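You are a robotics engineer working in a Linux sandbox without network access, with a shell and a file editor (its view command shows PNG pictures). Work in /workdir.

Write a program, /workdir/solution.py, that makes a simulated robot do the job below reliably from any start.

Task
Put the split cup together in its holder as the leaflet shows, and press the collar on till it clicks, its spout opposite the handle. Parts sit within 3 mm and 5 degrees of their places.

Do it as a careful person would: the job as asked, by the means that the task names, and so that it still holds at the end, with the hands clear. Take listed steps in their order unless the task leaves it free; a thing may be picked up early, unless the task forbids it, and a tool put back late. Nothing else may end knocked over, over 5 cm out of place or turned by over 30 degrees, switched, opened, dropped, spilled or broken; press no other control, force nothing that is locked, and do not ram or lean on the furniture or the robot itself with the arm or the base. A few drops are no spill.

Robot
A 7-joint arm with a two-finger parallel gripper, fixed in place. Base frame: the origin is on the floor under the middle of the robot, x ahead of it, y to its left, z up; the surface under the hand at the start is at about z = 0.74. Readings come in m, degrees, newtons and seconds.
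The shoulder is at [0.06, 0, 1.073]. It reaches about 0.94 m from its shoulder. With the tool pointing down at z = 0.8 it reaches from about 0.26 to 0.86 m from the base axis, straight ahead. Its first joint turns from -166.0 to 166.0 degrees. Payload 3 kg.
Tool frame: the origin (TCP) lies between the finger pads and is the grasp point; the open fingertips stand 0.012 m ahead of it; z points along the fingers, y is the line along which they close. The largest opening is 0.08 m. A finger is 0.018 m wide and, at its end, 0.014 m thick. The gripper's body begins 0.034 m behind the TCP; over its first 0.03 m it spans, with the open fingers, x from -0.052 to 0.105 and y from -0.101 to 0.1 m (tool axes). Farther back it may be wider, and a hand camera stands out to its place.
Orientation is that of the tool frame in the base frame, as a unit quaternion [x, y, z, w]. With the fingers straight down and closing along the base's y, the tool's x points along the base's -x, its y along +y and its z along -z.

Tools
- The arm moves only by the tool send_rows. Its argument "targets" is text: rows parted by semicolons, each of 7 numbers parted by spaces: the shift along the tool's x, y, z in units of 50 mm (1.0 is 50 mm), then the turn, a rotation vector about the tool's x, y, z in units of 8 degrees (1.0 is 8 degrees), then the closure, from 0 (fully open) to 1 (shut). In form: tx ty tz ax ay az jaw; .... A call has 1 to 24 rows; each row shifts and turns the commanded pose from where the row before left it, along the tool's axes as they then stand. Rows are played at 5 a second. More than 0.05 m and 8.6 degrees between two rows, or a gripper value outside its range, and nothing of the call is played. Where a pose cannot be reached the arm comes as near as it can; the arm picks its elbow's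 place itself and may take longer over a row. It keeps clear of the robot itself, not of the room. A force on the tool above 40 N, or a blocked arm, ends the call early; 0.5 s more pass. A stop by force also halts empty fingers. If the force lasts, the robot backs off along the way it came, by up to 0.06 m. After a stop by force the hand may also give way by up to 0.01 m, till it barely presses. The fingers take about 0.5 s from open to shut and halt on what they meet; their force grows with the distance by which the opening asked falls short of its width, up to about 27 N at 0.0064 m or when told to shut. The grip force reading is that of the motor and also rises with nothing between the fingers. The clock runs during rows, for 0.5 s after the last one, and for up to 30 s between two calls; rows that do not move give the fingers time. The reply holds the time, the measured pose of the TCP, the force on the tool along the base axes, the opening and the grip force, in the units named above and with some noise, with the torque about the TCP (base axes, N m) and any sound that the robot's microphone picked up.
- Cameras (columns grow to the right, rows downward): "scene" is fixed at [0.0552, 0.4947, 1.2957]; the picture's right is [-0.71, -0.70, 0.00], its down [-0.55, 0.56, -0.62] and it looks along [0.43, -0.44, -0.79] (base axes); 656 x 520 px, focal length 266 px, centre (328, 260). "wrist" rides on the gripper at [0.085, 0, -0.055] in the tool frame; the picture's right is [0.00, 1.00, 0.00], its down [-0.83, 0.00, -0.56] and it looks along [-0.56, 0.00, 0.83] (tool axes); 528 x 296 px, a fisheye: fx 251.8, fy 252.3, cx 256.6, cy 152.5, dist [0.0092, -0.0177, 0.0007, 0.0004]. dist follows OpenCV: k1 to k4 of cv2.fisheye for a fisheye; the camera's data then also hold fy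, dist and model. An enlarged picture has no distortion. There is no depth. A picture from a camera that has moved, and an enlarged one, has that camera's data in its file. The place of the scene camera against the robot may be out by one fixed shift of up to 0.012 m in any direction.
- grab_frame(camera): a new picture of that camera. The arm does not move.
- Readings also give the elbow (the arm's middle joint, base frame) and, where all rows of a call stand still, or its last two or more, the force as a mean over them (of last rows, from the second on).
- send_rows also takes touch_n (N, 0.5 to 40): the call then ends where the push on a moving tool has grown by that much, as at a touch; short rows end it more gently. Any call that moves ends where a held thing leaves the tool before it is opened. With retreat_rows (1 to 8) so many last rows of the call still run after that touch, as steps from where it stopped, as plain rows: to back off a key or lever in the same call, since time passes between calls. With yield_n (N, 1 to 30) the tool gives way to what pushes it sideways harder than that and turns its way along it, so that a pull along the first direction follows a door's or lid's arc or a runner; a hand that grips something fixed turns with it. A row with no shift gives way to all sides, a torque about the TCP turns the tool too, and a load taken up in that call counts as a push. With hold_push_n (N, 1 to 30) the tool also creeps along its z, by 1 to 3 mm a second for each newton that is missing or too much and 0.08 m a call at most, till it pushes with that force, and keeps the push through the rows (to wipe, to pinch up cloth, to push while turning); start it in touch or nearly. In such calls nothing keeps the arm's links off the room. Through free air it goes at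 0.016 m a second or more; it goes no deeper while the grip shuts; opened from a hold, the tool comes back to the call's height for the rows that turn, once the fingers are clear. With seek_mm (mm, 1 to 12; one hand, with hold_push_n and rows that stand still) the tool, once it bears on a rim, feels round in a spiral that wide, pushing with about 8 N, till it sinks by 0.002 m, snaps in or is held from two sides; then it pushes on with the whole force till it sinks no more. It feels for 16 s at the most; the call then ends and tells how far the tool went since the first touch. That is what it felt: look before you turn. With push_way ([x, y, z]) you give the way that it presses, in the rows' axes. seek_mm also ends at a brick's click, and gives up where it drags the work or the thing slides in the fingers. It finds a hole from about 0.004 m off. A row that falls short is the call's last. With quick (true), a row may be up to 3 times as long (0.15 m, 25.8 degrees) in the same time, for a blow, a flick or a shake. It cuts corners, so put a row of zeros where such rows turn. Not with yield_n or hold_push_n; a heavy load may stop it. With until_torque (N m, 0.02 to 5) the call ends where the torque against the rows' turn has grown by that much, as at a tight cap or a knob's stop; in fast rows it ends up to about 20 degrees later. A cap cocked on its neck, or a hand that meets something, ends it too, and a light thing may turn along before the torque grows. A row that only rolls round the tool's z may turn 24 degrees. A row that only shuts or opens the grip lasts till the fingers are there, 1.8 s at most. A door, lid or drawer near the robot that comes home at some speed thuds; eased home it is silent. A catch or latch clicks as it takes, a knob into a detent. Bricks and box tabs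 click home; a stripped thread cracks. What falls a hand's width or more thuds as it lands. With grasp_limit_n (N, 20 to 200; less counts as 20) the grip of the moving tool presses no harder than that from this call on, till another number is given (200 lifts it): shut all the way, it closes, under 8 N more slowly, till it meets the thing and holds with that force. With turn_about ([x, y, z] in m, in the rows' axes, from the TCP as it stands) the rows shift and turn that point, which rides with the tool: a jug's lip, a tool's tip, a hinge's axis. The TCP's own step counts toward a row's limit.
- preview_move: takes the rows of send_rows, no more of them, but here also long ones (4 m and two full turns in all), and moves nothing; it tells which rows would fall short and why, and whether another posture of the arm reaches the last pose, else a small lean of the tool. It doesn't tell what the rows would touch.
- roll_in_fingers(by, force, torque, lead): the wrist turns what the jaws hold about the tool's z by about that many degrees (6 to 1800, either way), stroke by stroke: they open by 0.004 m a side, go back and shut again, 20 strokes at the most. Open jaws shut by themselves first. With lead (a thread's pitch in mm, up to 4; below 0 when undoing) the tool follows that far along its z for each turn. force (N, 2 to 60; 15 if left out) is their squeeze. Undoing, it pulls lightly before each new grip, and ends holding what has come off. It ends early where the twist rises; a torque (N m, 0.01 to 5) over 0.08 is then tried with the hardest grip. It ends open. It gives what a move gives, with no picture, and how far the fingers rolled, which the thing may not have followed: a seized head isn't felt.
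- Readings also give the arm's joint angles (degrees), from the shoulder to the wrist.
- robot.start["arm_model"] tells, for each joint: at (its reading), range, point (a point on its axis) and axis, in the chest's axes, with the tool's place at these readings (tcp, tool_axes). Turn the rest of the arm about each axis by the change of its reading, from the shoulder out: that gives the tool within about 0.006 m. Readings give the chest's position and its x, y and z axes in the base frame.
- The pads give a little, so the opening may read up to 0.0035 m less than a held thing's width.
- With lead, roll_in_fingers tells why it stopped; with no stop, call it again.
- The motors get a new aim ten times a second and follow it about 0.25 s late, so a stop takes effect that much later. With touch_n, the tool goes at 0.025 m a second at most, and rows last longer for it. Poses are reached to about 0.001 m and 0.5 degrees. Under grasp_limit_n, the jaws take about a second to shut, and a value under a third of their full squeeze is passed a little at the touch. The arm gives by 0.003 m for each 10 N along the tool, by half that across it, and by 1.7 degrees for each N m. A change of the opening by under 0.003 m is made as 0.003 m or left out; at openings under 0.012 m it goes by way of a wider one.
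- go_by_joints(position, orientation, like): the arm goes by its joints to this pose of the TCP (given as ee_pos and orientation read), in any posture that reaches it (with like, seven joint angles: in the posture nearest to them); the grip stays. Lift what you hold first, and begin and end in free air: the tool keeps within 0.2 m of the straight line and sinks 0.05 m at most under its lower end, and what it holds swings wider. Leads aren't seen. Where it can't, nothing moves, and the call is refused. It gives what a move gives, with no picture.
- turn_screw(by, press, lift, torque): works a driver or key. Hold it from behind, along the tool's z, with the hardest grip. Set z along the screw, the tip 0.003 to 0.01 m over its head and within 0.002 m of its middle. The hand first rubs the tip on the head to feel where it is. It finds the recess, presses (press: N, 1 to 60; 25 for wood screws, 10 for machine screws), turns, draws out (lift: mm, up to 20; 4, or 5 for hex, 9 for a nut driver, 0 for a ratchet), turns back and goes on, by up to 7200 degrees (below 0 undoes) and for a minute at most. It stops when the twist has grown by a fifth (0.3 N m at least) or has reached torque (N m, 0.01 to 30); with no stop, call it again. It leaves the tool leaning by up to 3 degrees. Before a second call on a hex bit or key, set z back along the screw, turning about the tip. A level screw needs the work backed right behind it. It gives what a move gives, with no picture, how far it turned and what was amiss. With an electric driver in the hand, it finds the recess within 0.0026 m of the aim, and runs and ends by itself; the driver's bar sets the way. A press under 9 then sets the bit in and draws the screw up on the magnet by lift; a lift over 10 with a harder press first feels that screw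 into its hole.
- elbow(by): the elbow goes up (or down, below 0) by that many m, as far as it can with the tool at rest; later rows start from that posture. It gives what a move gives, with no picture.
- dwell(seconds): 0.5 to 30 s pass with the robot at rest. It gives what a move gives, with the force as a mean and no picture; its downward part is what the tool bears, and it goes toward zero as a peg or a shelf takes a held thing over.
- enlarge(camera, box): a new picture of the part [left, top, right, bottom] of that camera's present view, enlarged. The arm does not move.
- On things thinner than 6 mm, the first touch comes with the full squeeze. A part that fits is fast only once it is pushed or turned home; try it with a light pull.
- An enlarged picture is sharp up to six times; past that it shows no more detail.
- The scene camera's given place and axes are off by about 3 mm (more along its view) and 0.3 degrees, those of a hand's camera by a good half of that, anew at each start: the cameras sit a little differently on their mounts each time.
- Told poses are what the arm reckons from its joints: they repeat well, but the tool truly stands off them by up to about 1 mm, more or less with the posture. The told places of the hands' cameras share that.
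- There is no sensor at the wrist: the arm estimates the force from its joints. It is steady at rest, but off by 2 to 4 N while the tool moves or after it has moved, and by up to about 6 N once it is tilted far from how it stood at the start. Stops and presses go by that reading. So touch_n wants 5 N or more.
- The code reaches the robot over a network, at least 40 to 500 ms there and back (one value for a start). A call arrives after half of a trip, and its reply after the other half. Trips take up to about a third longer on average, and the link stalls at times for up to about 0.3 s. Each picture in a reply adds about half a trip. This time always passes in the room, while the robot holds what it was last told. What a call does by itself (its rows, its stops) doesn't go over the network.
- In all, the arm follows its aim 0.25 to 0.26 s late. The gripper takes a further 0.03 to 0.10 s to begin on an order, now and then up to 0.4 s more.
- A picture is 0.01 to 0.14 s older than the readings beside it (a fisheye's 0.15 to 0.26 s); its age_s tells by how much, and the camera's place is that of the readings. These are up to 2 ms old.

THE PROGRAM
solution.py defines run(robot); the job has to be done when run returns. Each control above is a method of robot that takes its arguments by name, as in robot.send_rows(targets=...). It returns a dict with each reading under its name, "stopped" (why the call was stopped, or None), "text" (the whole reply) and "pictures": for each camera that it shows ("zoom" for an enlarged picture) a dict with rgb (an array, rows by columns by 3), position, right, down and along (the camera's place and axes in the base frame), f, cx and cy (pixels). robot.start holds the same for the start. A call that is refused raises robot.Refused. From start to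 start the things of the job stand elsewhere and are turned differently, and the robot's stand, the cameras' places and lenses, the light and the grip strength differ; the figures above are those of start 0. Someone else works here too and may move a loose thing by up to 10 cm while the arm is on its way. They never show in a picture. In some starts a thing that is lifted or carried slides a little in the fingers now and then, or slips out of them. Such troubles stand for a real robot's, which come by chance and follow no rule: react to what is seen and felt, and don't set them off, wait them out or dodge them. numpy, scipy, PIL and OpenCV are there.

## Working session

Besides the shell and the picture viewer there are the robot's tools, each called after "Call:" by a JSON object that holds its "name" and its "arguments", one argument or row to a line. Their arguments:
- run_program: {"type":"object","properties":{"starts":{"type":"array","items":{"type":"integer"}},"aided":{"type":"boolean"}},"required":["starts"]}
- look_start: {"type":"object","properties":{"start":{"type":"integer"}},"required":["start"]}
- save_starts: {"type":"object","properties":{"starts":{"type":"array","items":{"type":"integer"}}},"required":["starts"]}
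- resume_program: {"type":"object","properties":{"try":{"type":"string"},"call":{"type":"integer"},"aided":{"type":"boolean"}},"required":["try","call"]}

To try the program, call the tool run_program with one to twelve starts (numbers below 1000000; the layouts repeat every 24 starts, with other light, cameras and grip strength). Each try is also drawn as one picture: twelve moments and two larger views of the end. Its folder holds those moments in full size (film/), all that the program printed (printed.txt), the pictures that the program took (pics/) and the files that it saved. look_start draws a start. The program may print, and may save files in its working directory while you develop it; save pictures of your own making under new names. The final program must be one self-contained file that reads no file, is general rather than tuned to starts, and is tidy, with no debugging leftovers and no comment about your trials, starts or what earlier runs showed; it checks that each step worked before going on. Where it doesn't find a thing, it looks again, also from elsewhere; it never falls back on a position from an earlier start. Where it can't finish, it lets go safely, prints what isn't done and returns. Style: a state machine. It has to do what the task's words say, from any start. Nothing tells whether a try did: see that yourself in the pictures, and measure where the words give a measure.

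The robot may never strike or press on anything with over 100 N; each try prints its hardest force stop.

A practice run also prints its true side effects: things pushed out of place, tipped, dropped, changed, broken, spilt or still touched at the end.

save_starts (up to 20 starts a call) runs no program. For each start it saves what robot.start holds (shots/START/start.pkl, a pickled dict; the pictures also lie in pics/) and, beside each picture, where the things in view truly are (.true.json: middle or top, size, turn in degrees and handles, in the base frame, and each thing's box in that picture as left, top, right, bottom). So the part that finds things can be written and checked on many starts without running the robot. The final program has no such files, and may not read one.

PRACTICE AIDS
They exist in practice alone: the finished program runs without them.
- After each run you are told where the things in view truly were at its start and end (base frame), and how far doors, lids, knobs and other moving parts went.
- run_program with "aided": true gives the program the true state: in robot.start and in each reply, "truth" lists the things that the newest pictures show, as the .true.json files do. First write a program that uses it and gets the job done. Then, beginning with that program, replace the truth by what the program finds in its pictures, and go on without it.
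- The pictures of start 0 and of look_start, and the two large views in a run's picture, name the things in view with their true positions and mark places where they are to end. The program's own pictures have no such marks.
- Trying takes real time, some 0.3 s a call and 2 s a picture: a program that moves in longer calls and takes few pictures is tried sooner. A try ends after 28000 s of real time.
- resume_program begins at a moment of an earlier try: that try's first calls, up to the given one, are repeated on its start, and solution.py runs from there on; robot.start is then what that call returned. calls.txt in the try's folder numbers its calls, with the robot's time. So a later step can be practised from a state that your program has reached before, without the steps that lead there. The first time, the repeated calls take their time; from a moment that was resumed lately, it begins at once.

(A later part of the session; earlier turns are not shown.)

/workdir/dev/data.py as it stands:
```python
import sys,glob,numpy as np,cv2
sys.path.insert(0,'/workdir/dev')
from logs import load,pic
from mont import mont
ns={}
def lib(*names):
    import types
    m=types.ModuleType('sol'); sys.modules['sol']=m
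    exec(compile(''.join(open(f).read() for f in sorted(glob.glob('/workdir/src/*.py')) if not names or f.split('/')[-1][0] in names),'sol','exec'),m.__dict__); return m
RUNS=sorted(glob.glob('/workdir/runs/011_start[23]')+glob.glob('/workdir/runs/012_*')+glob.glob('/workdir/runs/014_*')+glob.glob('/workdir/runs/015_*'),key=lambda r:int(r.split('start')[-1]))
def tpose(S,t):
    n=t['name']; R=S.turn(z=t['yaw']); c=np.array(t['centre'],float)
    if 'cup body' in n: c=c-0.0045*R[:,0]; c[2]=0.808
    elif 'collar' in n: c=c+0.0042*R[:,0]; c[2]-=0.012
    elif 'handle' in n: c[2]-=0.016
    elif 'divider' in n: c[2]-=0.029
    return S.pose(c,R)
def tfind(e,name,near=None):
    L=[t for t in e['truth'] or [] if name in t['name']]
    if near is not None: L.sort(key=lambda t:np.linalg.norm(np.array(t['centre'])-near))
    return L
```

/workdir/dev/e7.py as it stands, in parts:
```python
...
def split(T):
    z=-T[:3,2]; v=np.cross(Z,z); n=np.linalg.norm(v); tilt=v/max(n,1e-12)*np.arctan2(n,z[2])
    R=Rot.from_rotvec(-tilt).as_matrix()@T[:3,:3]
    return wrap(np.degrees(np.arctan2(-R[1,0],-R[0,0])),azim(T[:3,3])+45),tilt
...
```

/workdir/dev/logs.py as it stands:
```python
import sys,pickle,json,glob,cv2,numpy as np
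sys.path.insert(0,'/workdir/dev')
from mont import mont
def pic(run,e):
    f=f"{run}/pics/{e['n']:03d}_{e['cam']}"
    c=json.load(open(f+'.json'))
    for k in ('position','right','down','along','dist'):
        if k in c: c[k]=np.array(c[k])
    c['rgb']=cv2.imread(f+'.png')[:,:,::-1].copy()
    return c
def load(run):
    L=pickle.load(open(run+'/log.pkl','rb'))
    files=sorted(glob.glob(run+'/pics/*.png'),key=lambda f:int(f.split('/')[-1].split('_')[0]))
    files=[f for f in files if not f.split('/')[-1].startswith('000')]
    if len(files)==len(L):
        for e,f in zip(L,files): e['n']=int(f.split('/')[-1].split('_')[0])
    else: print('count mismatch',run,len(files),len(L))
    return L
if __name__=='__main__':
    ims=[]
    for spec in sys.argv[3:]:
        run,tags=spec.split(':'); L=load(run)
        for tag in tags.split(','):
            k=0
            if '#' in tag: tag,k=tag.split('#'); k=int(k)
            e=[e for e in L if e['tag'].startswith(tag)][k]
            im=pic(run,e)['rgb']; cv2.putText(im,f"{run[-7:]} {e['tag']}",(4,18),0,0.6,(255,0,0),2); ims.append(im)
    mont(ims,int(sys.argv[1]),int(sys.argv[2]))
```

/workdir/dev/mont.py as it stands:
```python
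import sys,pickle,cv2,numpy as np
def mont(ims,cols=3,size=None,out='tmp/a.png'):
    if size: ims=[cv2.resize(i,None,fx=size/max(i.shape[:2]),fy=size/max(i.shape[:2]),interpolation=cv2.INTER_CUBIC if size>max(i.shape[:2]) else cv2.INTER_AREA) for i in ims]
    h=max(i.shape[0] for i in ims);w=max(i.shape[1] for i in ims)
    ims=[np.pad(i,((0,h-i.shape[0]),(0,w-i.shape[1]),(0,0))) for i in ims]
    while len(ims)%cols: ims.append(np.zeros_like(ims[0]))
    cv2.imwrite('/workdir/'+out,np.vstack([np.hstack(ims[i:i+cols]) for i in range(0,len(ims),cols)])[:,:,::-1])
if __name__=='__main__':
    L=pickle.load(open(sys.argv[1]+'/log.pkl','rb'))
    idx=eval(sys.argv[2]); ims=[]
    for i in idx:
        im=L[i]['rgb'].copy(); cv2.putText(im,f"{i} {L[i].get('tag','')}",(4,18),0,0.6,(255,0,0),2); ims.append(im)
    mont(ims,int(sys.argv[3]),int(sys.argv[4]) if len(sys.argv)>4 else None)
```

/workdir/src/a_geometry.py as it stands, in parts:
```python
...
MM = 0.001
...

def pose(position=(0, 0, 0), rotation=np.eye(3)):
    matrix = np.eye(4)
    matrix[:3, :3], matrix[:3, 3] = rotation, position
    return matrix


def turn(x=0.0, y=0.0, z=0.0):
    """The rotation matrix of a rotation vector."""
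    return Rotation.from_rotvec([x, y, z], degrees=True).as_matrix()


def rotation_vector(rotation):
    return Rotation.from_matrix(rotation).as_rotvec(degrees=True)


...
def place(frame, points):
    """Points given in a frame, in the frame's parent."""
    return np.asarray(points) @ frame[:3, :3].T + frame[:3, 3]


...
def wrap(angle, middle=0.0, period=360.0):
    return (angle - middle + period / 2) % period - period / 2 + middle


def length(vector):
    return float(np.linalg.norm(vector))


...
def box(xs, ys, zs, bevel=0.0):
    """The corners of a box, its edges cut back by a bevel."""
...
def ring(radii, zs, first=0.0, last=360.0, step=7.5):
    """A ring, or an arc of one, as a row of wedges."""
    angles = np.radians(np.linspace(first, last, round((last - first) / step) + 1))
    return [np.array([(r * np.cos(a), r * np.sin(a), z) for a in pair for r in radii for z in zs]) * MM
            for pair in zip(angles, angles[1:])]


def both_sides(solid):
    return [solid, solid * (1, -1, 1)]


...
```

View /workdir/tmp/a.png

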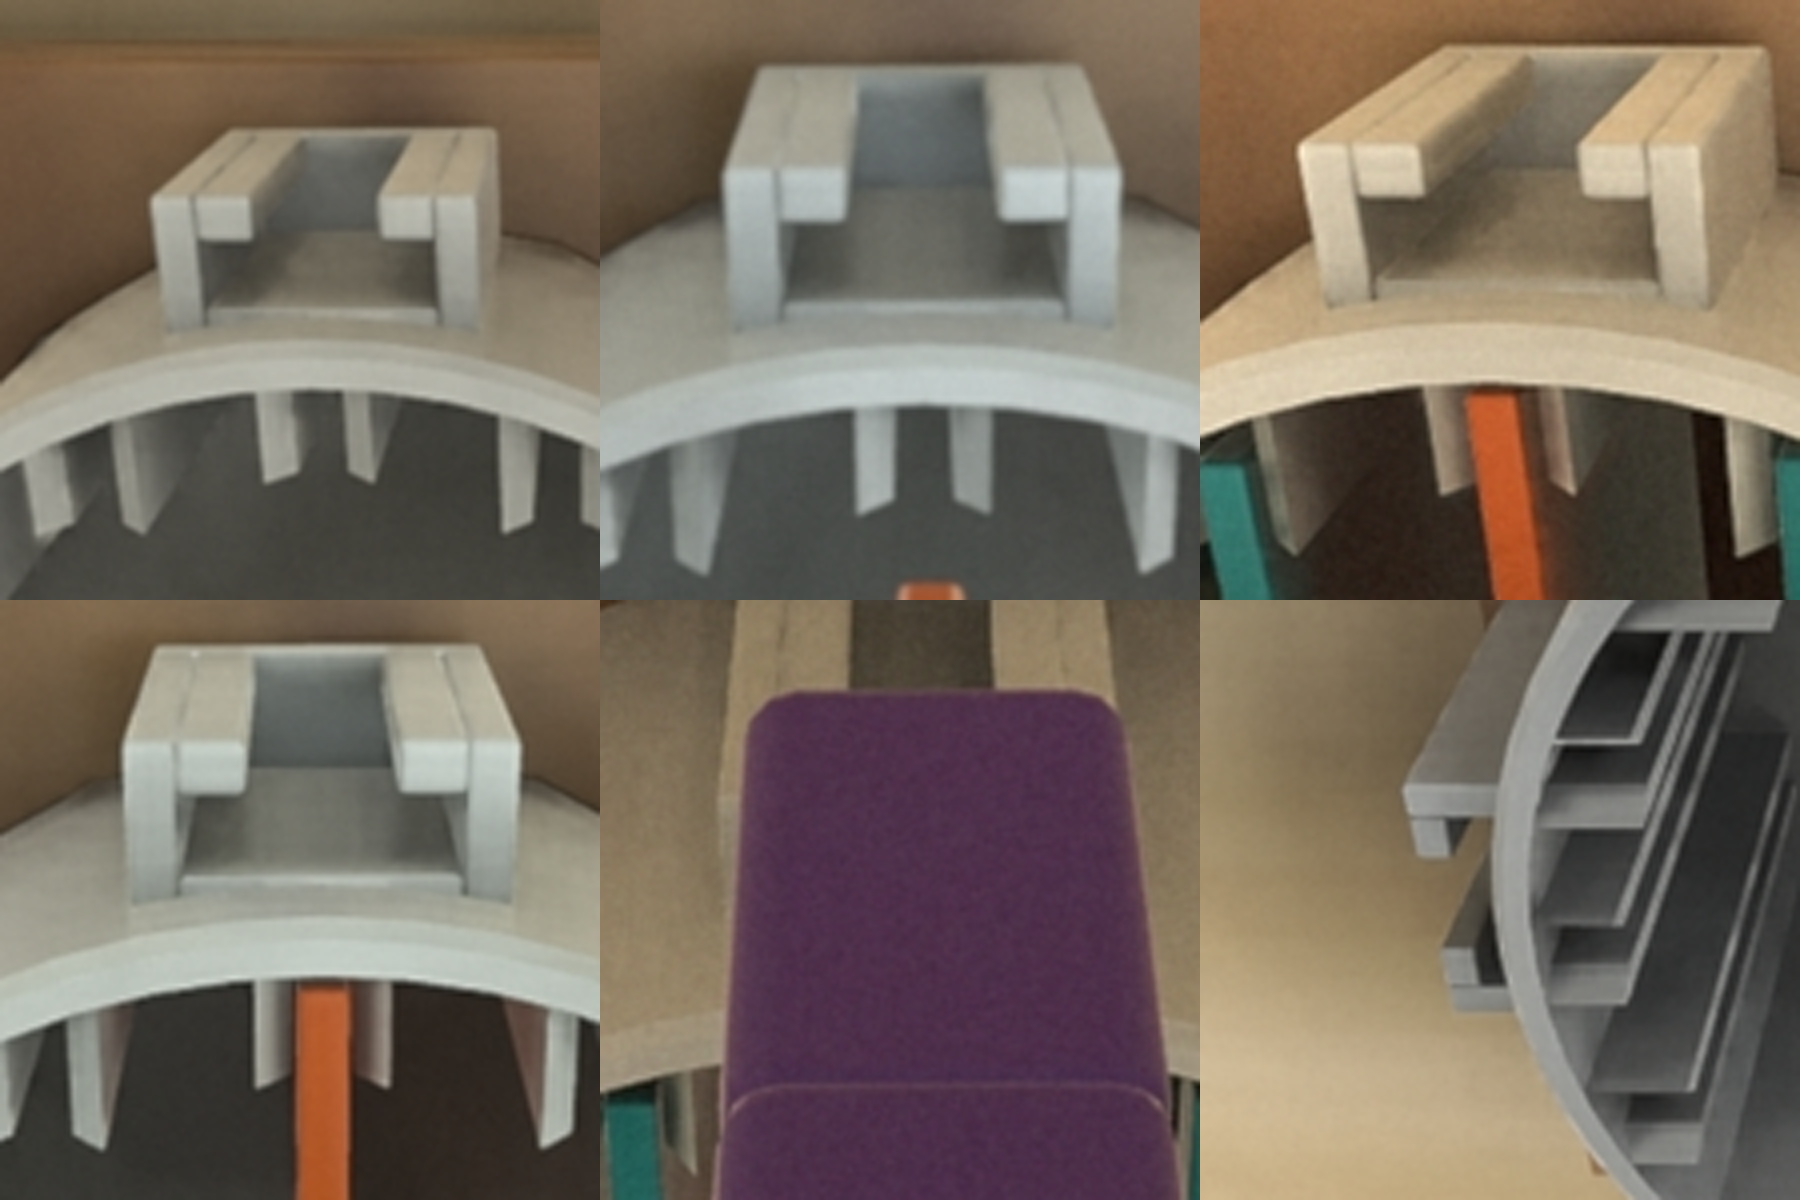

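```bash
cd /workdir && cat >> src/a_geometry.py <<'E'

# The cup's frame lies in the middle of its rim, x toward the handle's slot.
CUP_BODY = [np.vstack(ring((52.5,), (-50, -1)))]
CUP_RIM = [np.vstack(pair) for pair in zip(ring((50, 51.5), (0,), step=5), ring((52.5,), (-1,), step=5))]
SLOT_BLOCK = [box((52, 61.5), (-11.5, 11.5), (-45, -11))]
SLOT_FACES = (both_sides(box((52.5, 61.5), (8.5, 11.5), (-11,))) + both_sides(box((58.5, 61.5), (4.5, 8.5), (-11,)))
              + both_sides(box((61.5,), (4.5, 11.5), (-45, -11))) + [box((61.5,), (-11.5, 11.5), (-45, -42))])


def finger_shape(opening):
    """Both fingers, in the tool's frame."""
    gap = opening / 2 / MM
    link = np.array([(x, gap + y, z) for x in (-10, 10) for y, z in ((8, -8), (15, -8), (17, -34), (32, -34))])
    return both_sides(box((-9, 9), (gap, gap + 14), (-9, 10))) + both_sides(link * MM)
E
cat > src/b_view.py <<'E'


# ---------------------------------------------------------------- pictures

# Colours as (hue, its tolerance, least saturation, most saturation), with the white put right.
PURPLE, RED = (275, 45, 0.22, 2), (12, 12, 0.60, 2)
YELLOW, TEAL = (50, 14, 0.58, 2), (180, 30, 0.35, 2)
BROWN, GREY = (24, 6, 0.35, 0.65), (0, 360, -1, 0.16)


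class View:
    """A picture and its camera. The offset puts the camera's told place right, the white its colours."""

    def __init__(self, picture, offset=np.zeros(3), white=np.ones(3)):
        self.rgb = cv2.GaussianBlur((picture["rgb"] / white).astype(np.float32), (0, 0), 0.7)
        self.hsv = cv2.cvtColor(self.rgb / 255, cv2.COLOR_RGB2HSV)
        self.size = self.rgb.shape[:2]
        self.hidden = np.zeros(self.size, bool)
        self.origin = np.asarray(picture["position"], float) + offset
        self.axes = np.array([picture["right"], picture["down"], picture["along"]], float)
        self.focal = np.array([picture["f"], picture.get("fy", picture["f"])], float)
        self.centre = np.array([picture["cx"], picture["cy"]], float) - 0.5
        self.fisheye = picture["dist"] if picture.get("model") == "fisheye" else None
        self.maps = {}

    def likeness(self, colour):
        """How much each pixel has this colour, from 0 to 1."""
        if colour not in self.maps:
            hue, tolerance, least, most = colour
            h, s, v = np.moveaxis(self.hsv, -1, 0)
            margins = [(tolerance - abs(wrap(h - hue))) / 4, (s - least) / 0.08, (most - s) / 0.08, (v - 0.07) / 0.04]
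            self.maps[colour] = np.clip(np.min(margins, 0) + 0.5, 0, 1)
        return self.maps[colour]

    def radius(self, angle):
        """How far from the centre, in focal lengths, a ray at this angle to the axis falls."""
        if self.fisheye is None:
            return np.tan(np.minimum(angle, 1.5))
        return angle * np.polyval([*self.fisheye[::-1], 1.0], angle ** 2)

    def project(self, points):
        local = (np.asarray(points) - self.origin) @ self.axes.T
        aside = np.linalg.norm(local[..., :2], axis=-1, keepdims=True) + 1e-12
        angle = np.minimum(np.arctan2(aside, local[..., 2:]), 1.6)
        return self.centre + self.focal * self.radius(angle) * local[..., :2] / aside

    def on_level(self, pixel, z):
        """The point at height z that a pixel shows, or None if it looks past that level."""
        aside = (np.asarray(pixel, float) - self.centre) / self.focal + 1e-9
        angles = np.linspace(0, 1.45, 600)
        angle = np.interp(length(aside), self.radius(angles), angles)
        ray = np.r_[np.sin(angle) * aside / length(aside), np.cos(angle)] @ self.axes
        return self.origin + ray * (z - self.origin[2]) / ray[2] if ray[2] < -0.2 else None

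    def scale(self, point):
        """Pixels to the metre at a point."""
        return self.focal[0] / length(point - self.origin)

    def shows(self, pixels):
        within = ((pixels >= 2) & (pixels <= np.array(self.size[::-1]) - 3)).all(-1)
        return within & (sample(self.hidden.view(np.uint8), pixels) < 0.5)

    def draw(self, solids, frame):
        """The mask that solids cover, and the hull of each as (corner numbers, pixels)."""
        mask, hulls = np.zeros(self.size, np.uint8), []
        pixels = self.project(place(frame, np.vstack(solids))).astype(np.float32)
        for corners in np.split(pixels, np.cumsum([len(solid) for solid in solids])[:-1]):
            order = cv2.convexHull(corners, returnPoints=False)[:, 0]
            cv2.fillConvexPoly(mask, np.rint(corners[order] * 16).astype(np.int32), 1, shift=4)
            hulls.append((order, corners[order]))
        return mask, hulls

    def hide(self, solids, frame):
        """Leaves what these solids cover out of all measuring."""
        self.hidden |= grown(self.draw(solids, frame)[0], 4) > 0

    def outline(self, solids, frame):
        """Points on the visible outline of solids, in their own frame, and its outward normals."""
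        mask, hulls = self.draw(solids, frame)
        ends = np.vstack([np.stack([solid[order], solid[np.roll(order, -1)]], 1)
                          for solid, (order, _) in zip(solids, hulls)])
        runs = np.vstack([np.roll(corners, -1, 0) - corners for _, corners in hulls])
        spans = np.linalg.norm(runs, axis=1) + 1e-9
        counts = np.clip(np.rint(spans / 3), 0, 60).astype(int)
        edge = np.repeat(np.arange(len(counts)), counts)
        share = (np.arange(len(edge)) - np.repeat(np.cumsum(counts) - counts, counts) + 0.5) / counts[edge]
        points = ends[edge, 0] + share[:, None] * (ends[edge, 1] - ends[edge, 0])
        normals = (runs[:, ::-1] * (1, -1) / spans[:, None])[edge]
        pixels = self.project(place(frame, points))
        keep = self.shows(pixels) & (sample(mask, pixels + 2.2 * normals) < 0.3)
        return points[keep], normals[keep]

    def edges(self, pixels, normals, colour, reach):
        """Where along each normal the thing ends, and how clearly. With no colour: where it gets darker."""
        steps = np.arange(-reach - 3, reach + 4)
        line = pixels[:, None] + steps[:, None] * normals[:, None]
        rgb = sample(self.rgb, line)
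        slope = np.linalg.norm(rgb[:, 2:] - rgb[:, :-2], axis=-1)
        if colour is None:
            level = np.log(rgb.sum(-1) + 30)
            drop = (level[:, 2:-4] - level[:, 4:-2]) * 6
        else:
            level = sample(self.likeness(colour), line)
            drop = np.maximum(level[:, :-6], level[:, 1:-5]) - np.minimum(level[:, 5:-1], level[:, 6:])
        peak = (slope[:, 2:-2] >= slope[:, 1:-3]) & (slope[:, 2:-2] >= slope[:, 3:-1])
        clear = np.clip(drop, 0, 1) * peak * slope[:, 2:-2] / (slope[:, 2:-2] + 12) * self.shows(line[:, 3:-3])
        best = np.argmax(clear * np.exp(-0.5 * (steps[3:-3] / reach) ** 2), 1)
        rows = np.arange(len(best))
        before, at, after = (slope[rows, best + k] for k in (1, 2, 3))
        between = np.clip((after - before) / (2 * np.maximum(2 * at - before - after, 1e-6)), -0.5, 0.5)
        return steps[3:-3][best] + between, clear[rows, best]


def sample(image, pixels):
    """Values of a picture at pixels given as (..., 2), between the pixels' centres too."""
    if image.ndim == 3:
        return np.stack([sample(image[..., channel], pixels) for channel in range(3)], -1)
    return map_coordinates(image, [pixels[..., 1], pixels[..., 0]], np.float32, order=1, mode="nearest")


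def grown(mask, by):
    return cv2.dilate(mask, cv2.getStructuringElement(cv2.MORPH_ELLIPSE, (2 * by + 1, 2 * by + 1)))


def white_of(picture):
    """The colour cast of a picture, from its bright and nearly grey pixels."""
    rgb = cv2.blur(picture["rgb"].astype(np.float32), (5, 5)).reshape(-1, 3)
    rgb = rgb[(rgb.min(1) > 80) & (rgb.max(1) < 250)]
    white = np.ones(3)
    for limit in (0.26, 0.18, 0.12):
        even = rgb / white
        pale = rgb[even.min(1) > (1 - limit) * even.max(1)]
        if len(pale) > 200:
            white = np.median(pale / pale.mean(1, keepdims=True), 0)
    return white


# ---------------------------------------------------------------- fitting shapes to pictures

def moved(frame, change):
    """A frame shifted (mm) and turned along and about its own axes."""
    return frame @ pose(change[:3] * MM, turn(*change[3:]))


def fit(views, solids, colour, guess, spread, reach=4.0):
    """Moves a guessed pose till the solids' outline lies on edges of the pictures.

    The spread tells how far the guess may be off along (mm) and about its own axes, the reach how
    far (mm) to look for edges at first. Gives the pose and the share of the outline that was found.
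    """
    change, spread, support = np.zeros(6), np.asarray(spread, float), 0.0
    for stage in (1, 1, 0.6, 0.35, 0.2, 0):
        frame, marks = moved(guess, change), []
        for view in views:
            points, normals = view.outline(solids, frame)
            pixels = view.project(place(frame, points))
            span = int(np.clip(reach * MM * stage * view.scale(frame[:3, 3]), 3, 40))
            offsets, clear = view.edges(pixels, normals, colour, span)
            marks.append((view, points, normals, (pixels * normals).sum(1) + offsets, clear, np.full(len(clear), span)))
        targets, clear, spans = (np.concatenate([mark[k] for mark in marks]) for k in (3, 4, 5))
        if len(targets) < 12:
            return guess, 0.0

        def misses(trial):
            return targets - np.concatenate([(view.project(place(moved(guess, trial), points)) * normals).sum(1)
                                             for view, points, normals, *_ in marks])

        miss = misses(change)
        slopes = np.stack([(miss - misses(change + 0.05 * axis)) / 0.05 for axis in np.eye(6)], 1)
        step = np.zeros(6)
        for softness in (1, 0.6, 0.35, 0.35):
            weights = clear / (1 + ((miss - slopes @ step) / (softness * spans)) ** 2) ** 2 * 200 / len(miss)
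            weighted = slopes.T * weights
            step = np.linalg.solve(weighted @ slopes + np.diag(spread ** -2), weighted @ miss - change / spread ** 2)
        change += step
        support = float(np.mean((clear > 0.15) & (abs(miss - slopes @ step) < 1.5)))
    return moved(guess, change), support


def stencil(view, solids, frame):
    """Weights that add up to 1 over the solids and to -1 over a band around them."""
    mask = view.draw(solids, frame)[0]
    band = grown(mask, int(np.clip(3 * MM * view.scale(frame[:3, 3]), 2, 12))) - mask
    mask, band = mask * ~view.hidden, band * ~view.hidden
    return (mask / max(mask.sum(), 1) - band / max(band.sum(), 1)).astype(np.float32)


def agreement(view, solids, colour, frame):
    """1 where the colour fills the solids' outline and no more, 0 where it has nothing to do with it."""
    return float((stencil(view, solids, frame) * view.likeness(colour)).sum())
E
cat > tmp/t1.py <<'E'
import sys; sys.path.insert(0,'dev')
from data import *
import time,pickle,json
S=lib(); np.set_printoptions(precision=2,suppress=True,linewidth=200)
def start(run): return pic(run,dict(n=0,cam='wrist'))
CAL={}
for run in RUNS:
    L=load(run); W=S.white_of([pic(run,e) for e in L if e['tag']=='survey'][-1]); W0=S.white_of(start(run))
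    es=[e for e in L if e['tag']=='cup']; F=tpose(S,tfind(es[0],'cup body')[0]); A=[];b=[];sup=[];zs=[]
    t0=time.time()
    for e in es:
        v=S.View(pic(run,e),white=W); v.hide(S.finger_shape(e['width']),S.pose(e['p'],e['R']))
        G,s=S.fit([v],S.CUP_RIM,None,F,(5,5,3,.1,.1,.01),reach=5); sup.append(s)
        A.append(np.c_[np.eye(3)[:,:2],-e['R']]); b.append(G[:3,3]-[0,0,.808]); zs.append(G[2,3]-.808)
    A=np.vstack(A);b=np.concatenate(b); x=np.linalg.lstsq(A,b,rcond=None)[0]
    CAL[run]=(x[2:],W)
    v=S.View(pic(run,[e for e in L if e['tag']=='survey'][-1])); cw=np.median(S.sample(v.rgb,v.project(S.place(F,np.c_[np.random.uniform(-.03,.03,(200,2)),np.zeros(200)]))),0); cw/=cw.mean()
    print(run[-2:],'W',W,W0,cw,'sup',np.array(sup),'off',x[2:]*1e3,'z',np.array(zs)*1e3,'res',np.abs(A@x-b).max().round(5)*1e3,'cuperr',(x[:2]-F[:2,3])*1e3,round(time.time()-t0,2))
pickle.dump(CAL,open('tmp/cal.pkl','wb'))
E
python3 tmp/t1.py
```

```text
t1 W [0.97 1.01 1.02] [0.99 1.01 1.  ] [0.96 1.02 1.03] sup [0.62 0.52 0.71] off [-2.92  2.06  2.87] z [3.09 2.56 2.99] res 0.32 cuperr [1.91 0.41] 0.17
t2 W [1.05 1.02 0.93] [1.09 1.02 0.89] [1.04 1.02 0.94] sup [0.7  0.6  0.67] off [-0.03  0.94  0.46] z [0.91 0.31 0.17] res 0.45 cuperr [ 0.   -0.14] 0.16
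t3 W [1.04 1.   0.96] [1.08 1.   0.91] [1.04 1.   0.96] sup [0.72 0.55 0.56] off [ 0.41 -0.98 -1.73] z [-1.21 -2.12 -1.85] res 0.5199999999999999 cuperr [ 0.59 -1.47] 0.16
t4 W [1.09 1.01 0.89] [1.1  1.01 0.89] [1.09 1.02 0.9 ] sup [0.54 0.62 0.59] off [ 0.28 -0.72 -0.45] z [-0.25 -0.58 -0.52] res 0.2 cuperr [ 1.1  -1.48] 0.16
t5 W [1.04 1.01 0.96] [1.04 1.   0.96] [1.04 1.01 0.96] sup [0.64 0.59 0.71] off [ 0.86 -0.25  0.54] z [0.9  0.11 0.62] res 0.43 cuperr [ 0.06 -1.04] 0.16
t6 W [0.98 1.02 1.01] [1.01 1.02 0.97] [0.97 1.01 1.02] sup [0.61 0.59 0.71] off [ 0.49 -0.41  4.31] z [3.46 4.61 4.85] res 0.85 cuperr [-0.26 -0.41] 0.16
t7 W [1.05 1.01 0.94] [1.06 1.01 0.92] [1.04 1.02 0.94] sup [0.55 0.63 0.68] off [1.53 0.87 1.33] z [1.45 1.19 1.34] res 0.15 cuperr [-0.01  1.02] 0.16
t8 W [1.06 1.02 0.92] [1.1  1.02 0.89] [1.06 1.02 0.92] sup [0.64 0.59 0.69] off [-1.23 -0.92  0.26] z [ 0.7   0.1  -0.04] res 0.44 cuperr [0.39 0.45] 0.16
t9 W [1.02 1.02 0.96] [1.04 1.02 0.94] [1.01 1.02 0.96] sup [0.51 0.58 0.75] off [ 0.83 -0.61 -0.16] z [-0.16 -0.26 -0.07] res 0.15 cuperr [-1.62  0.23] 0.15
10 W [0.97 1.02 1.01] [1.   1.02 0.97] [0.96 1.02 1.02] sup [0.59 0.69 0.63] off [ 2.24 -0.82 -2.06] z [-1.98 -2.23 -1.99] res 0.16 cuperr [-0.08 -0.39] 0.16
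11 W [1.05 1.03 0.92] [1.07 1.03 0.9 ] [1.05 1.03 0.92] sup [0.67 0.61 0.72] off [ 0.51 -0.01 -0.69] z [-0.38 -1.07 -0.62] res 0.38 cuperr [-0.22  0.5 ] 0.16
12 W [1.1  1.02 0.87] [1.14 1.02 0.84] [1.1  1.02 0.87] sup [0.65 0.57 0.69] off [-0.26 -0.9   2.49] z [2.48 2.09 2.9 ] res 0.41 cuperr [0.08 0.09] 0.17
13 W [1.05 1.02 0.93] [1.06 1.02 0.92] [1.05 1.02 0.93] sup [0.72 0.62 0.73] off [ 2.49 -0.78 -4.66] z [-4.33 -5.06 -4.59] res 0.4 cuperr [ 0.05 -0.2 ] 0.16
14 W [1.07 1.01 0.92] [1.07 1.01 0.91] [1.06 1.01 0.93] sup [0.76 0.69 0.76] off [-0.51 -1.56  1.35] z [1.25 1.06 1.74] res 0.4 cuperr [-0.39 -0.02] 0.16
15 W [0.99 1.02 1.  ] [1.02 1.02 0.96] [0.98 1.02 1.  ] sup [0.62 0.64 0.75] off [-0.7  -0.58  2.16] z [2.36 1.9  2.21] res 0.42000000000000004 cuperr [0.57 0.09] 0.16
16 W [1.01 1.02 0.96] [1.02 1.02 0.96] [1.01 1.03 0.97] sup [0.48 0.52 0.67] off [-0.81  0.2   2.75] z [2.5  2.72 3.05] res 0.29 cuperr [-0.26 -0.62] 0.17
17 W [0.98 1.03 0.99] [0.99 1.03 0.98] [0.98 1.03 0.99] sup [0.79 0.64 0.76] off [ 0.88 -1.13 -0.77] z [-0.58 -1.2  -0.54] res 0.43 cuperr [ 0.33 -0.34] 0.16
18 W [1.05 1.02 0.93] [1.09 1.02 0.89] [1.04 1.02 0.93] sup [0.73 0.59 0.73] off [-0.77 -0.04 -3.51] z [-3.22 -3.84 -3.45] res 0.34 cuperr [-0.13  0.09] 0.16
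19 W [1.   1.01 1.  ] [1.03 1.01 0.96] [0.99 1.01 1.  ] sup [0.6  0.55 0.72] off [ 1.24 -1.03 -0.55] z [-0.32 -1.02 -0.33] res 0.46 cuperr [-0.8   0.67] 0.17
20 W [1.02 1.01 0.98] [1.05 1.01 0.95] [1.01 1.01 0.98] sup [0.63 0.55 0.68] off [-1.09 -0.68  0.96] z [1.64 0.5  0.75] res 0.68 cuperr [ 1.21 -0.41] 0.16
21 W [1.05 1.01 0.94] [1.06 1.01 0.93] [1.05 1.01 0.94] sup [0.47 0.54 0.68] off [-2.62 -0.74 -0.57] z [-0.68 -0.88 -0.13] res 0.44 cuperr [-0.35  0.5 ] 0.17
22 W [1.06 1.01 0.93] [1.07 1.01 0.92] [1.05 1.01 0.93] sup [0.63 0.55 0.67] off [0.68 1.06 0.18] z [ 0.64 -0.23  0.12] res 0.47 cuperr [-1.63 -0.21] 0.17
23 W [1.02 0.99 0.98] [1.05 0.99 0.96] [1.01 1.   0.99] sup [0.64 0.59 0.72] off [ 3.76  1.49 -2.61] z [-2.66 -2.97 -2.22] res 0.38 cuperr [-0.44  1.19] 0.17
```

```bash
cd /workdir && cat >> dev/data.py <<'E'
import pickle
def getview(S,run,e,cal=True):
    off,W=pickle.load(open('/workdir/tmp/cal.pkl','rb'))[run]
    v=S.View(pic(run,e),e['R']@off*cal,W); v.hide(S.finger_shape(e['width']),S.pose(e['p'],e['R'])); return v
def overlay(S,v,shape,F,colour,k=2,crop=True,text=''):
    im=cv2.resize(np.clip(v.rgb,0,255).astype(np.uint8),None,fx=k,fy=k,interpolation=cv2.INTER_CUBIC)
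    p,n=v.outline(shape,F); uv=v.project(S.place(F,p))
    if len(p)==0: return im
    o,c=v.edges(uv,n,colour,4)
    for u,oo,cc in zip(uv,o,c):
        cv2.circle(im,tuple(int(x*16) for x in (u+.5)*k-.5),20,(0,255,0) if cc>.15 and abs(oo)<.75 else (255,255,0) if cc>.15 and abs(oo)<1.5 else (255,0,0),-1,cv2.LINE_AA,4)
    if crop:
        lo=np.maximum(uv.min(0)-20,0).astype(int)*k; hi=(uv.max(0)+20).astype(int)*k; im=im[lo[1]:hi[1],lo[0]:hi[0]].copy()
    cv2.putText(im,text,(4,20),0,.7,(255,0,0),2)
    return im
def rel(S,A,B):
    D=np.linalg.inv(A)@B; return np.r_[D[:3,3]*1000,S.rotation_vector(D[:3,:3])]
np.set_printoptions(precision=2,suppress=True,linewidth=200)
E
cat > tmp/t2.py <<'E'
import sys; sys.path.insert(0,'dev')
from data import *
S=lib(); ims=[]
for run,tag,k,name,sh,col,sp in (('014_start9','cup',2,'cup body',S.CUP_RIM+S.SLOT_FACES,None,(3,3,1,.1,.1,2)),('014_start12','done short',1,'cup body',S.CUP_RIM+S.SLOT_FACES,None,(3,3,1,.1,.1,2)),
   ('014_start9','look handle',1,'handle',S.HANDLE_SHAPE,S.PURPLE,(3,3,.5,.1,.1,3)),('014_start11','look handle',1,'handle',S.HANDLE_SHAPE,S.PURPLE,(3,3,.5,.1,.1,3)),
   ('014_start10','look collar',1,'collar',S.COLLAR_SHAPE,S.PURPLE,(3,3,.5,.1,.1,3)),('015_start19','hover collar',0,'collar',S.COLLAR_SHAPE,S.PURPLE,(3,3,.5,.1,.1,3))):
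    run='/workdir/runs/'+run; L=load(run); e=[e for e in L if e['tag'].startswith(tag)][k]; v=getview(S,run,e)
    F=tpose(S,tfind(e,name)[0]); G,s=S.fit([v],sh,col,F,sp); print(tag,s,rel(S,F,G),S.agreement(v,sh,col or S.GREY,G))
    ims.append(overlay(S,v,sh,G,col))
mont(ims,3,650)
E
python3 tmp/t2.py
```

```text
cup 0.6575520833333334 [-1.45 -0.71 -0.19 -0.03  0.05  0.32] 0.3045367896556854
done short 0.5610021786492375 [-0.22 -0.35 -0.71 -0.04  0.07  0.45] 0.41544854640960693
look handle 0.770618556701031 [-0.55  1.01 -0.24 -0.03  0.05  0.68] 0.9055541753768921
look handle 0.699724517906336 [-0.65 -0.14 -0.19 -0.01 -0.   -0.67] 0.9211843609809875
look collar 0.6014598540145986 [ 1.1   0.79  0.24 -0.    0.02  0.19] 0.90669846534729
hover collar 0.7085427135678392 [ 0.25  1.    0.29  0.01 -0.07  1.63] 0.8486278057098389
```

View /workdir/tmp/a.png

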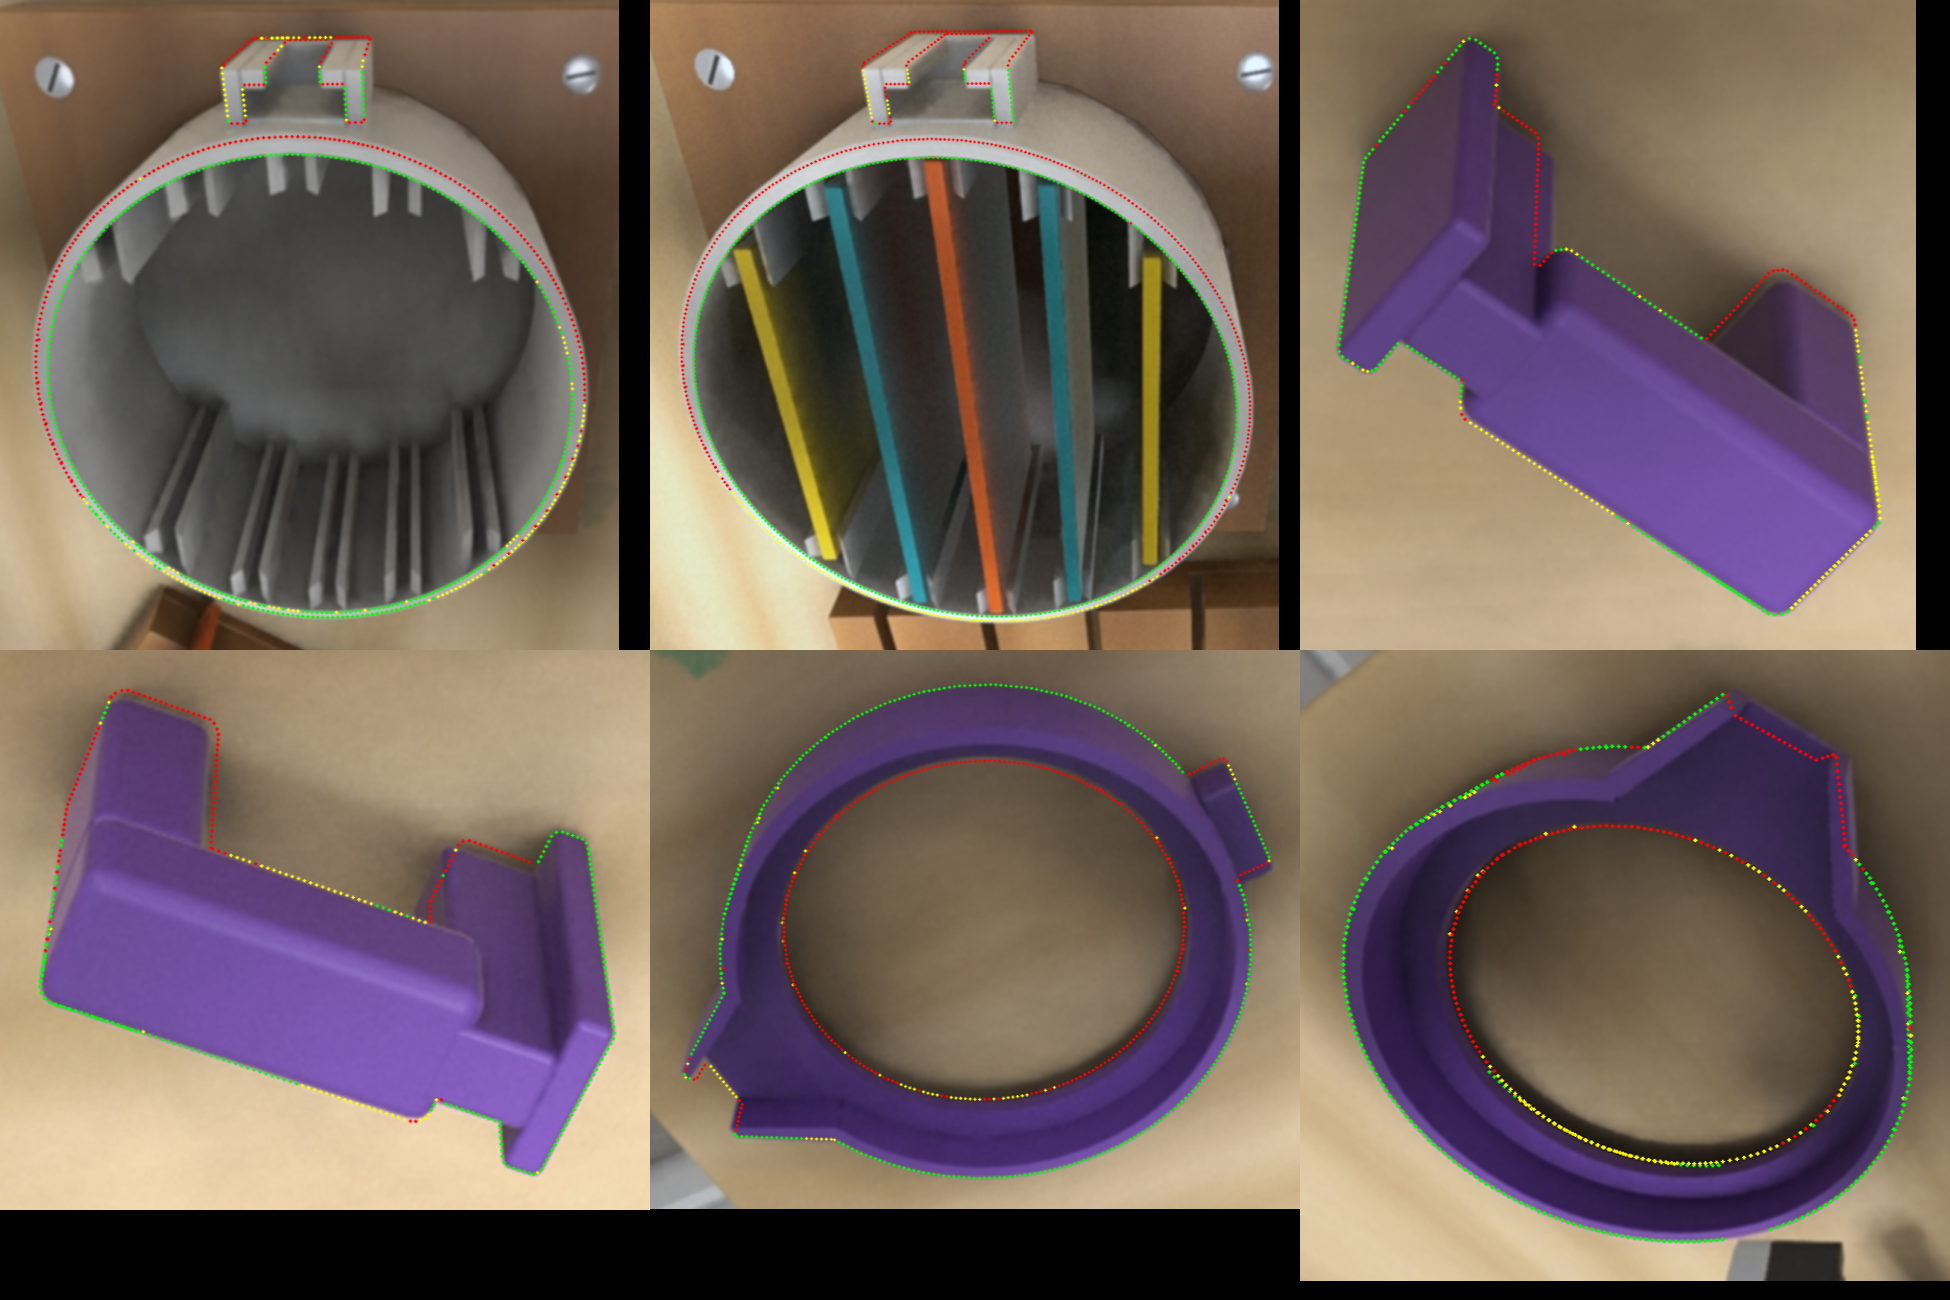

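```bash
cd /workdir && cat > dev/dims.py <<'E'
import sys; sys.path.insert(0,'dev')
from data import *
S=lib(); box,ring,both,MM=S.box,S.ring,S.both_sides,S.MM
def outl(v,solids,F):
    mask,hulls=v.draw(solids,F); base=np.cumsum([0]+[len(s) for s in solids])
    I=np.vstack([np.stack([b+o,b+np.roll(o,-1)],1) for b,(o,_) in zip(base,hulls)])
    runs=np.vstack([np.roll(c,-1,0)-c for _,c in hulls]); sp=np.linalg.norm(runs,axis=1)+1e-9
    cnt=np.clip(np.rint(sp/3),0,60).astype(int); ed=np.repeat(np.arange(len(cnt)),cnt)
    sh=(np.arange(len(ed))-np.repeat(np.cumsum(cnt)-cnt,cnt)+.5)/cnt[ed]; n=(runs[:,::-1]*(1,-1)/sp[:,None])[ed]; I=I[ed]
    V=np.vstack(solids); P=V[I[:,0]]*(1-sh[:,None])+V[I[:,1]]*sh[:,None]; uv=v.project(S.place(F,P))
    k=v.shows(uv)&(S.sample(mask,uv+2.2*n)<.3); return I[k],sh[k,None],n[k]
def refine(make,d,items,colour,spread,reaches=(8,8,6,5,4,3,3,3)):
    keys=list(d); x=np.array([d[k] for k in keys],float); x0=x.copy(); spread=np.array(spread,float)
    ch=[np.zeros(6) for _ in items]; F0=[F for v,F in items]
    for i,(v,F) in enumerate(items):
        G,_=S.fit([v],make(**d),colour,F,spread); ch[i]=rel(S,F,G)
    for reach in reaches:
        sol=make(**dict(zip(keys,x))); V=np.vstack(sol)
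        dV=[(np.vstack(make(**dict(zip(keys,x+.05*a))))-V) for a in np.eye(len(x))]
        H=np.eye(len(x))*.3; g=-.3*(x-x0); keep=[]; rs=[]
        for i,(v,_) in enumerate(items):
            F=S.moved(F0[i],ch[i]); I,sh,n=outl(v,sol,F)
            pts=lambda V:V[I[:,0]]*(1-sh)+V[I[:,1]]*sh
            P=pts(V); uv=v.project(S.place(F,P)); o,c=v.edges(uv,n,colour,reach)
            Jp=np.stack([((v.project(S.place(S.moved(F0[i],ch[i]+.05*a),P))-uv)*n).sum(1)/.05 for a in np.eye(6)],1)
            Jd=np.stack([((v.project(S.place(F,P+pts(D)))-uv)*n).sum(1)/.05 for D in dV],1)
            w=c/(1+(o/(.6*reach))**2)**2*200/len(o); rs.append(np.mean((c>.15)&(abs(o)<.75)))
            A=(Jp.T*w)@Jp+np.diag(spread**-2); B=(Jp.T*w)@Jd; a=(Jp.T*w)@o-ch[i]/spread**2; Ai=np.linalg.inv(A)
            H+=(Jd.T*w)@Jd-B.T@Ai@B; g+=(Jd.T*w)@o-B.T@Ai@a; keep.append((Ai,B,a))
        dx=np.linalg.solve(H,g); x+=dx
        for i,(Ai,B,a) in enumerate(keep): ch[i]=ch[i]+Ai@(a-B@dx)
    sd=np.sqrt(np.diag(np.linalg.inv(H)))
    print('support',np.mean(rs).round(3),' '.join('%s=%.2f(%.2f)'%t for t in zip(keys,x,sd))); print('mean change',np.mean(ch,0),'sd',np.std(ch,0))
    return dict(zip(keys,x)),[S.moved(F,c) for F,c in zip(F0,ch)]
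def items(tags,name,runs=RUNS):
    out=[]
    for run in runs:
        L=load(run)
        for tag,k in tags:
            es=[e for e in L if e['tag'].startswith(tag) and e['cam']=='zoom']
            if not es: continue
            e=es[k]; t=tfind(e,name)
            if t and t[0]['tilt']<1:
                v=getview(S,run,e); F=tpose(S,t[0])
                if v.shows(v.project(F[:3,3]+[0,0,.01])[None])[0]: out.append((v,F))
    return out
if sys.argv[1]=='handle':
    def make(p0,p1,pw,pb,nw,n1,nz,nb,b0,b1,bw,bz,bb,l0,l1,lw,lz,top):
        return [box((p0,p1),(-pw,pw),(0,32),pb),box((p1-1,n1),(-nw,nw),(nz,top),nb),box((b0,b1),(-bw,bw),(bz,top),bb),box((l0,l1),(-lw,lw),(lz,top-2),bb)]
    d=dict(p0=-22.7,p1=-19.2,pw=8,pb=.5,nw=4,n1=-10.5,nz=.5,nb=.5,b0=-11.7,b1=22.7,bw=7,bz=22,bb=.9,l0=13,l1=22.7,lw=7,lz=2,top=32)
    it=items([('look handle',-1),('hover handle',-1)],'handle'); col=S.PURPLE; d,Fs=refine(make,d,it,col,(2,2,.4,.1,.1,2),(10,10,8,6,5,4,3,3,3))
if sys.argv[1]=='cup':
    def make(rt,ro,cz,top,x1,xl,yo,yi,yg,bot):
        return [np.vstack(p) for p in zip(ring((50,rt),(0,),step=5),ring((ro,),(cz,),step=5))]+both(box((53.5,x1),(yi,yo),(top,)))+both(box((xl,x1),(yg,yi),(top,)))+both(box((x1,),(yg,yo),(bot,top)))+[box((x1,),(-yo,yo),(bot,bot+3))]
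    d=dict(rt=51.5,ro=52.5,cz=-1,top=-10,x1=61.5,xl=58.5,yo=11.5,yi=8.5,yg=4.5,bot=-43)
    it=items([('cup',2),('done short',1),('done short',0),('done medium',0)],'cup body'); col=None; d,Fs=refine(make,d,it,col,(2,2,1,.1,.1,2),(4,4,3,3,3,3))
if sys.argv[1]=='collar':
    def make(ro,ri,rl,l0,l1,h,tx,tw,t0,t1,ax,ay,bx,by,w,bz,az,fx,fy,f0,f1):
        return (ring((ri,ro),(0,h),-157.5,157.5)+ring((ri,ro),(0,12),157.5,202.5)+ring((rl,ri+1),(l0,l1))+[box((55,tx),(-tw,tw),(t0,t1),.5)]
          +both(np.array([(x+.5*k*-w,y+.87*k*w,z) for k in(0,1) for x,y,z in((ax,ay,az),(ax,ay,h),(bx,by,bz),(bx,by,h))])*MM)
          +[np.array([(x,s*y,z) for s in(-1,1) for x,y,z in((ax,ay,9),(ax,ay,12),(fx,fy,f0),(fx,fy,f1))])*MM])
    d=dict(ro=56.5,ri=53.5,rl=45.7,l0=8,l1=12,h=24,tx=64,tw=13,t0=0,t1=8,ax=-50,ay=20,bx=-70.5,by=8,w=2.8,bz=13,az=10,fx=-70.5,fy=9,f0=13,f1=16)
    it=items([('look collar',-1),('hover collar',-1)],'collar'); col=S.PURPLE; d,Fs=refine(make,d,it,col,(2,2,.4,.1,.1,2),(6,6,5,5,4,3,3,3))
sel=np.linspace(0,len(it)-1,6).astype(int)
mont([overlay(S,it[i][0],make(**d),Fs[i],col) for i in sel],3,600,'tmp/%s.png'%sys.argv[1])
E
python3 dev/dims.py handle; python3 dev/dims.py cup; python3 dev/dims.py collar; python3 -c "
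import cv2,numpy as np
a=[cv2.imread('tmp/%s.png'%n) for n in('handle','cup','collar')]; a=[x[:x.shape[0]//2] for x in a]; w=max(x.shape[1] for x in a)
cv2.imwrite('tmp/a.png',np.vstack([np.pad(x,((0,0),(0,w-x.shape[1]),(0,0))) for x in a]))"
```

```text
support 0.817 p0=-22.98(0.27) p1=-19.50(0.27) pw=8.02(0.01) pb=0.44(0.02) nw=3.92(0.03) n1=-10.46(0.27) nz=1.98(0.06) nb=0.36(0.07) b0=-12.06(0.27) b1=22.53(0.27) bw=6.82(0.01) bz=21.28(0.04) bb=1.15(0.02) l0=13.00(0.27) l1=22.54(0.27) lw=6.83(0.01) lz=0.29(0.05) top=31.97(0.03)
mean change [-0.03  0.04 -0.02 -0.01  0.    0.01] sd [0.85 0.51 0.34 0.04 0.04 0.34]
support 0.867 rt=52.21(0.02) ro=53.15(0.01) cz=-0.97(0.02) top=-8.47(0.08) x1=60.99(0.02) xl=58.25(0.02) yo=11.49(0.01) yi=8.58(0.02) yg=4.54(0.02) bot=-44.58(0.15)
mean change [-0.1  -0.21 -0.43 -0.01 -0.01  0.11] sd [0.74 0.62 0.31 0.04 0.06 0.81]
support 0.896 ro=56.74(0.03) ri=53.74(0.07) rl=45.92(0.03) l0=7.83(0.08) l1=11.43(0.09) h=23.63(0.07) tx=63.91(0.05) tw=11.38(0.06) t0=-0.45(0.19) t1=11.49(0.14) ax=-50.33(1.50) ay=21.21(0.95) bx=-70.99(0.07) by=8.21(0.06) w=2.74(0.08) bz=7.66(0.28) az=8.11(0.32) fx=-71.89(0.08) fy=9.00(1.83) f0=9.36(0.50) f1=11.47(0.14)
mean change [-0.11 -0.16  0.   -0.01 -0.    0.05] sd [0.77 0.65 0.25 0.02 0.02 0.27]
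```

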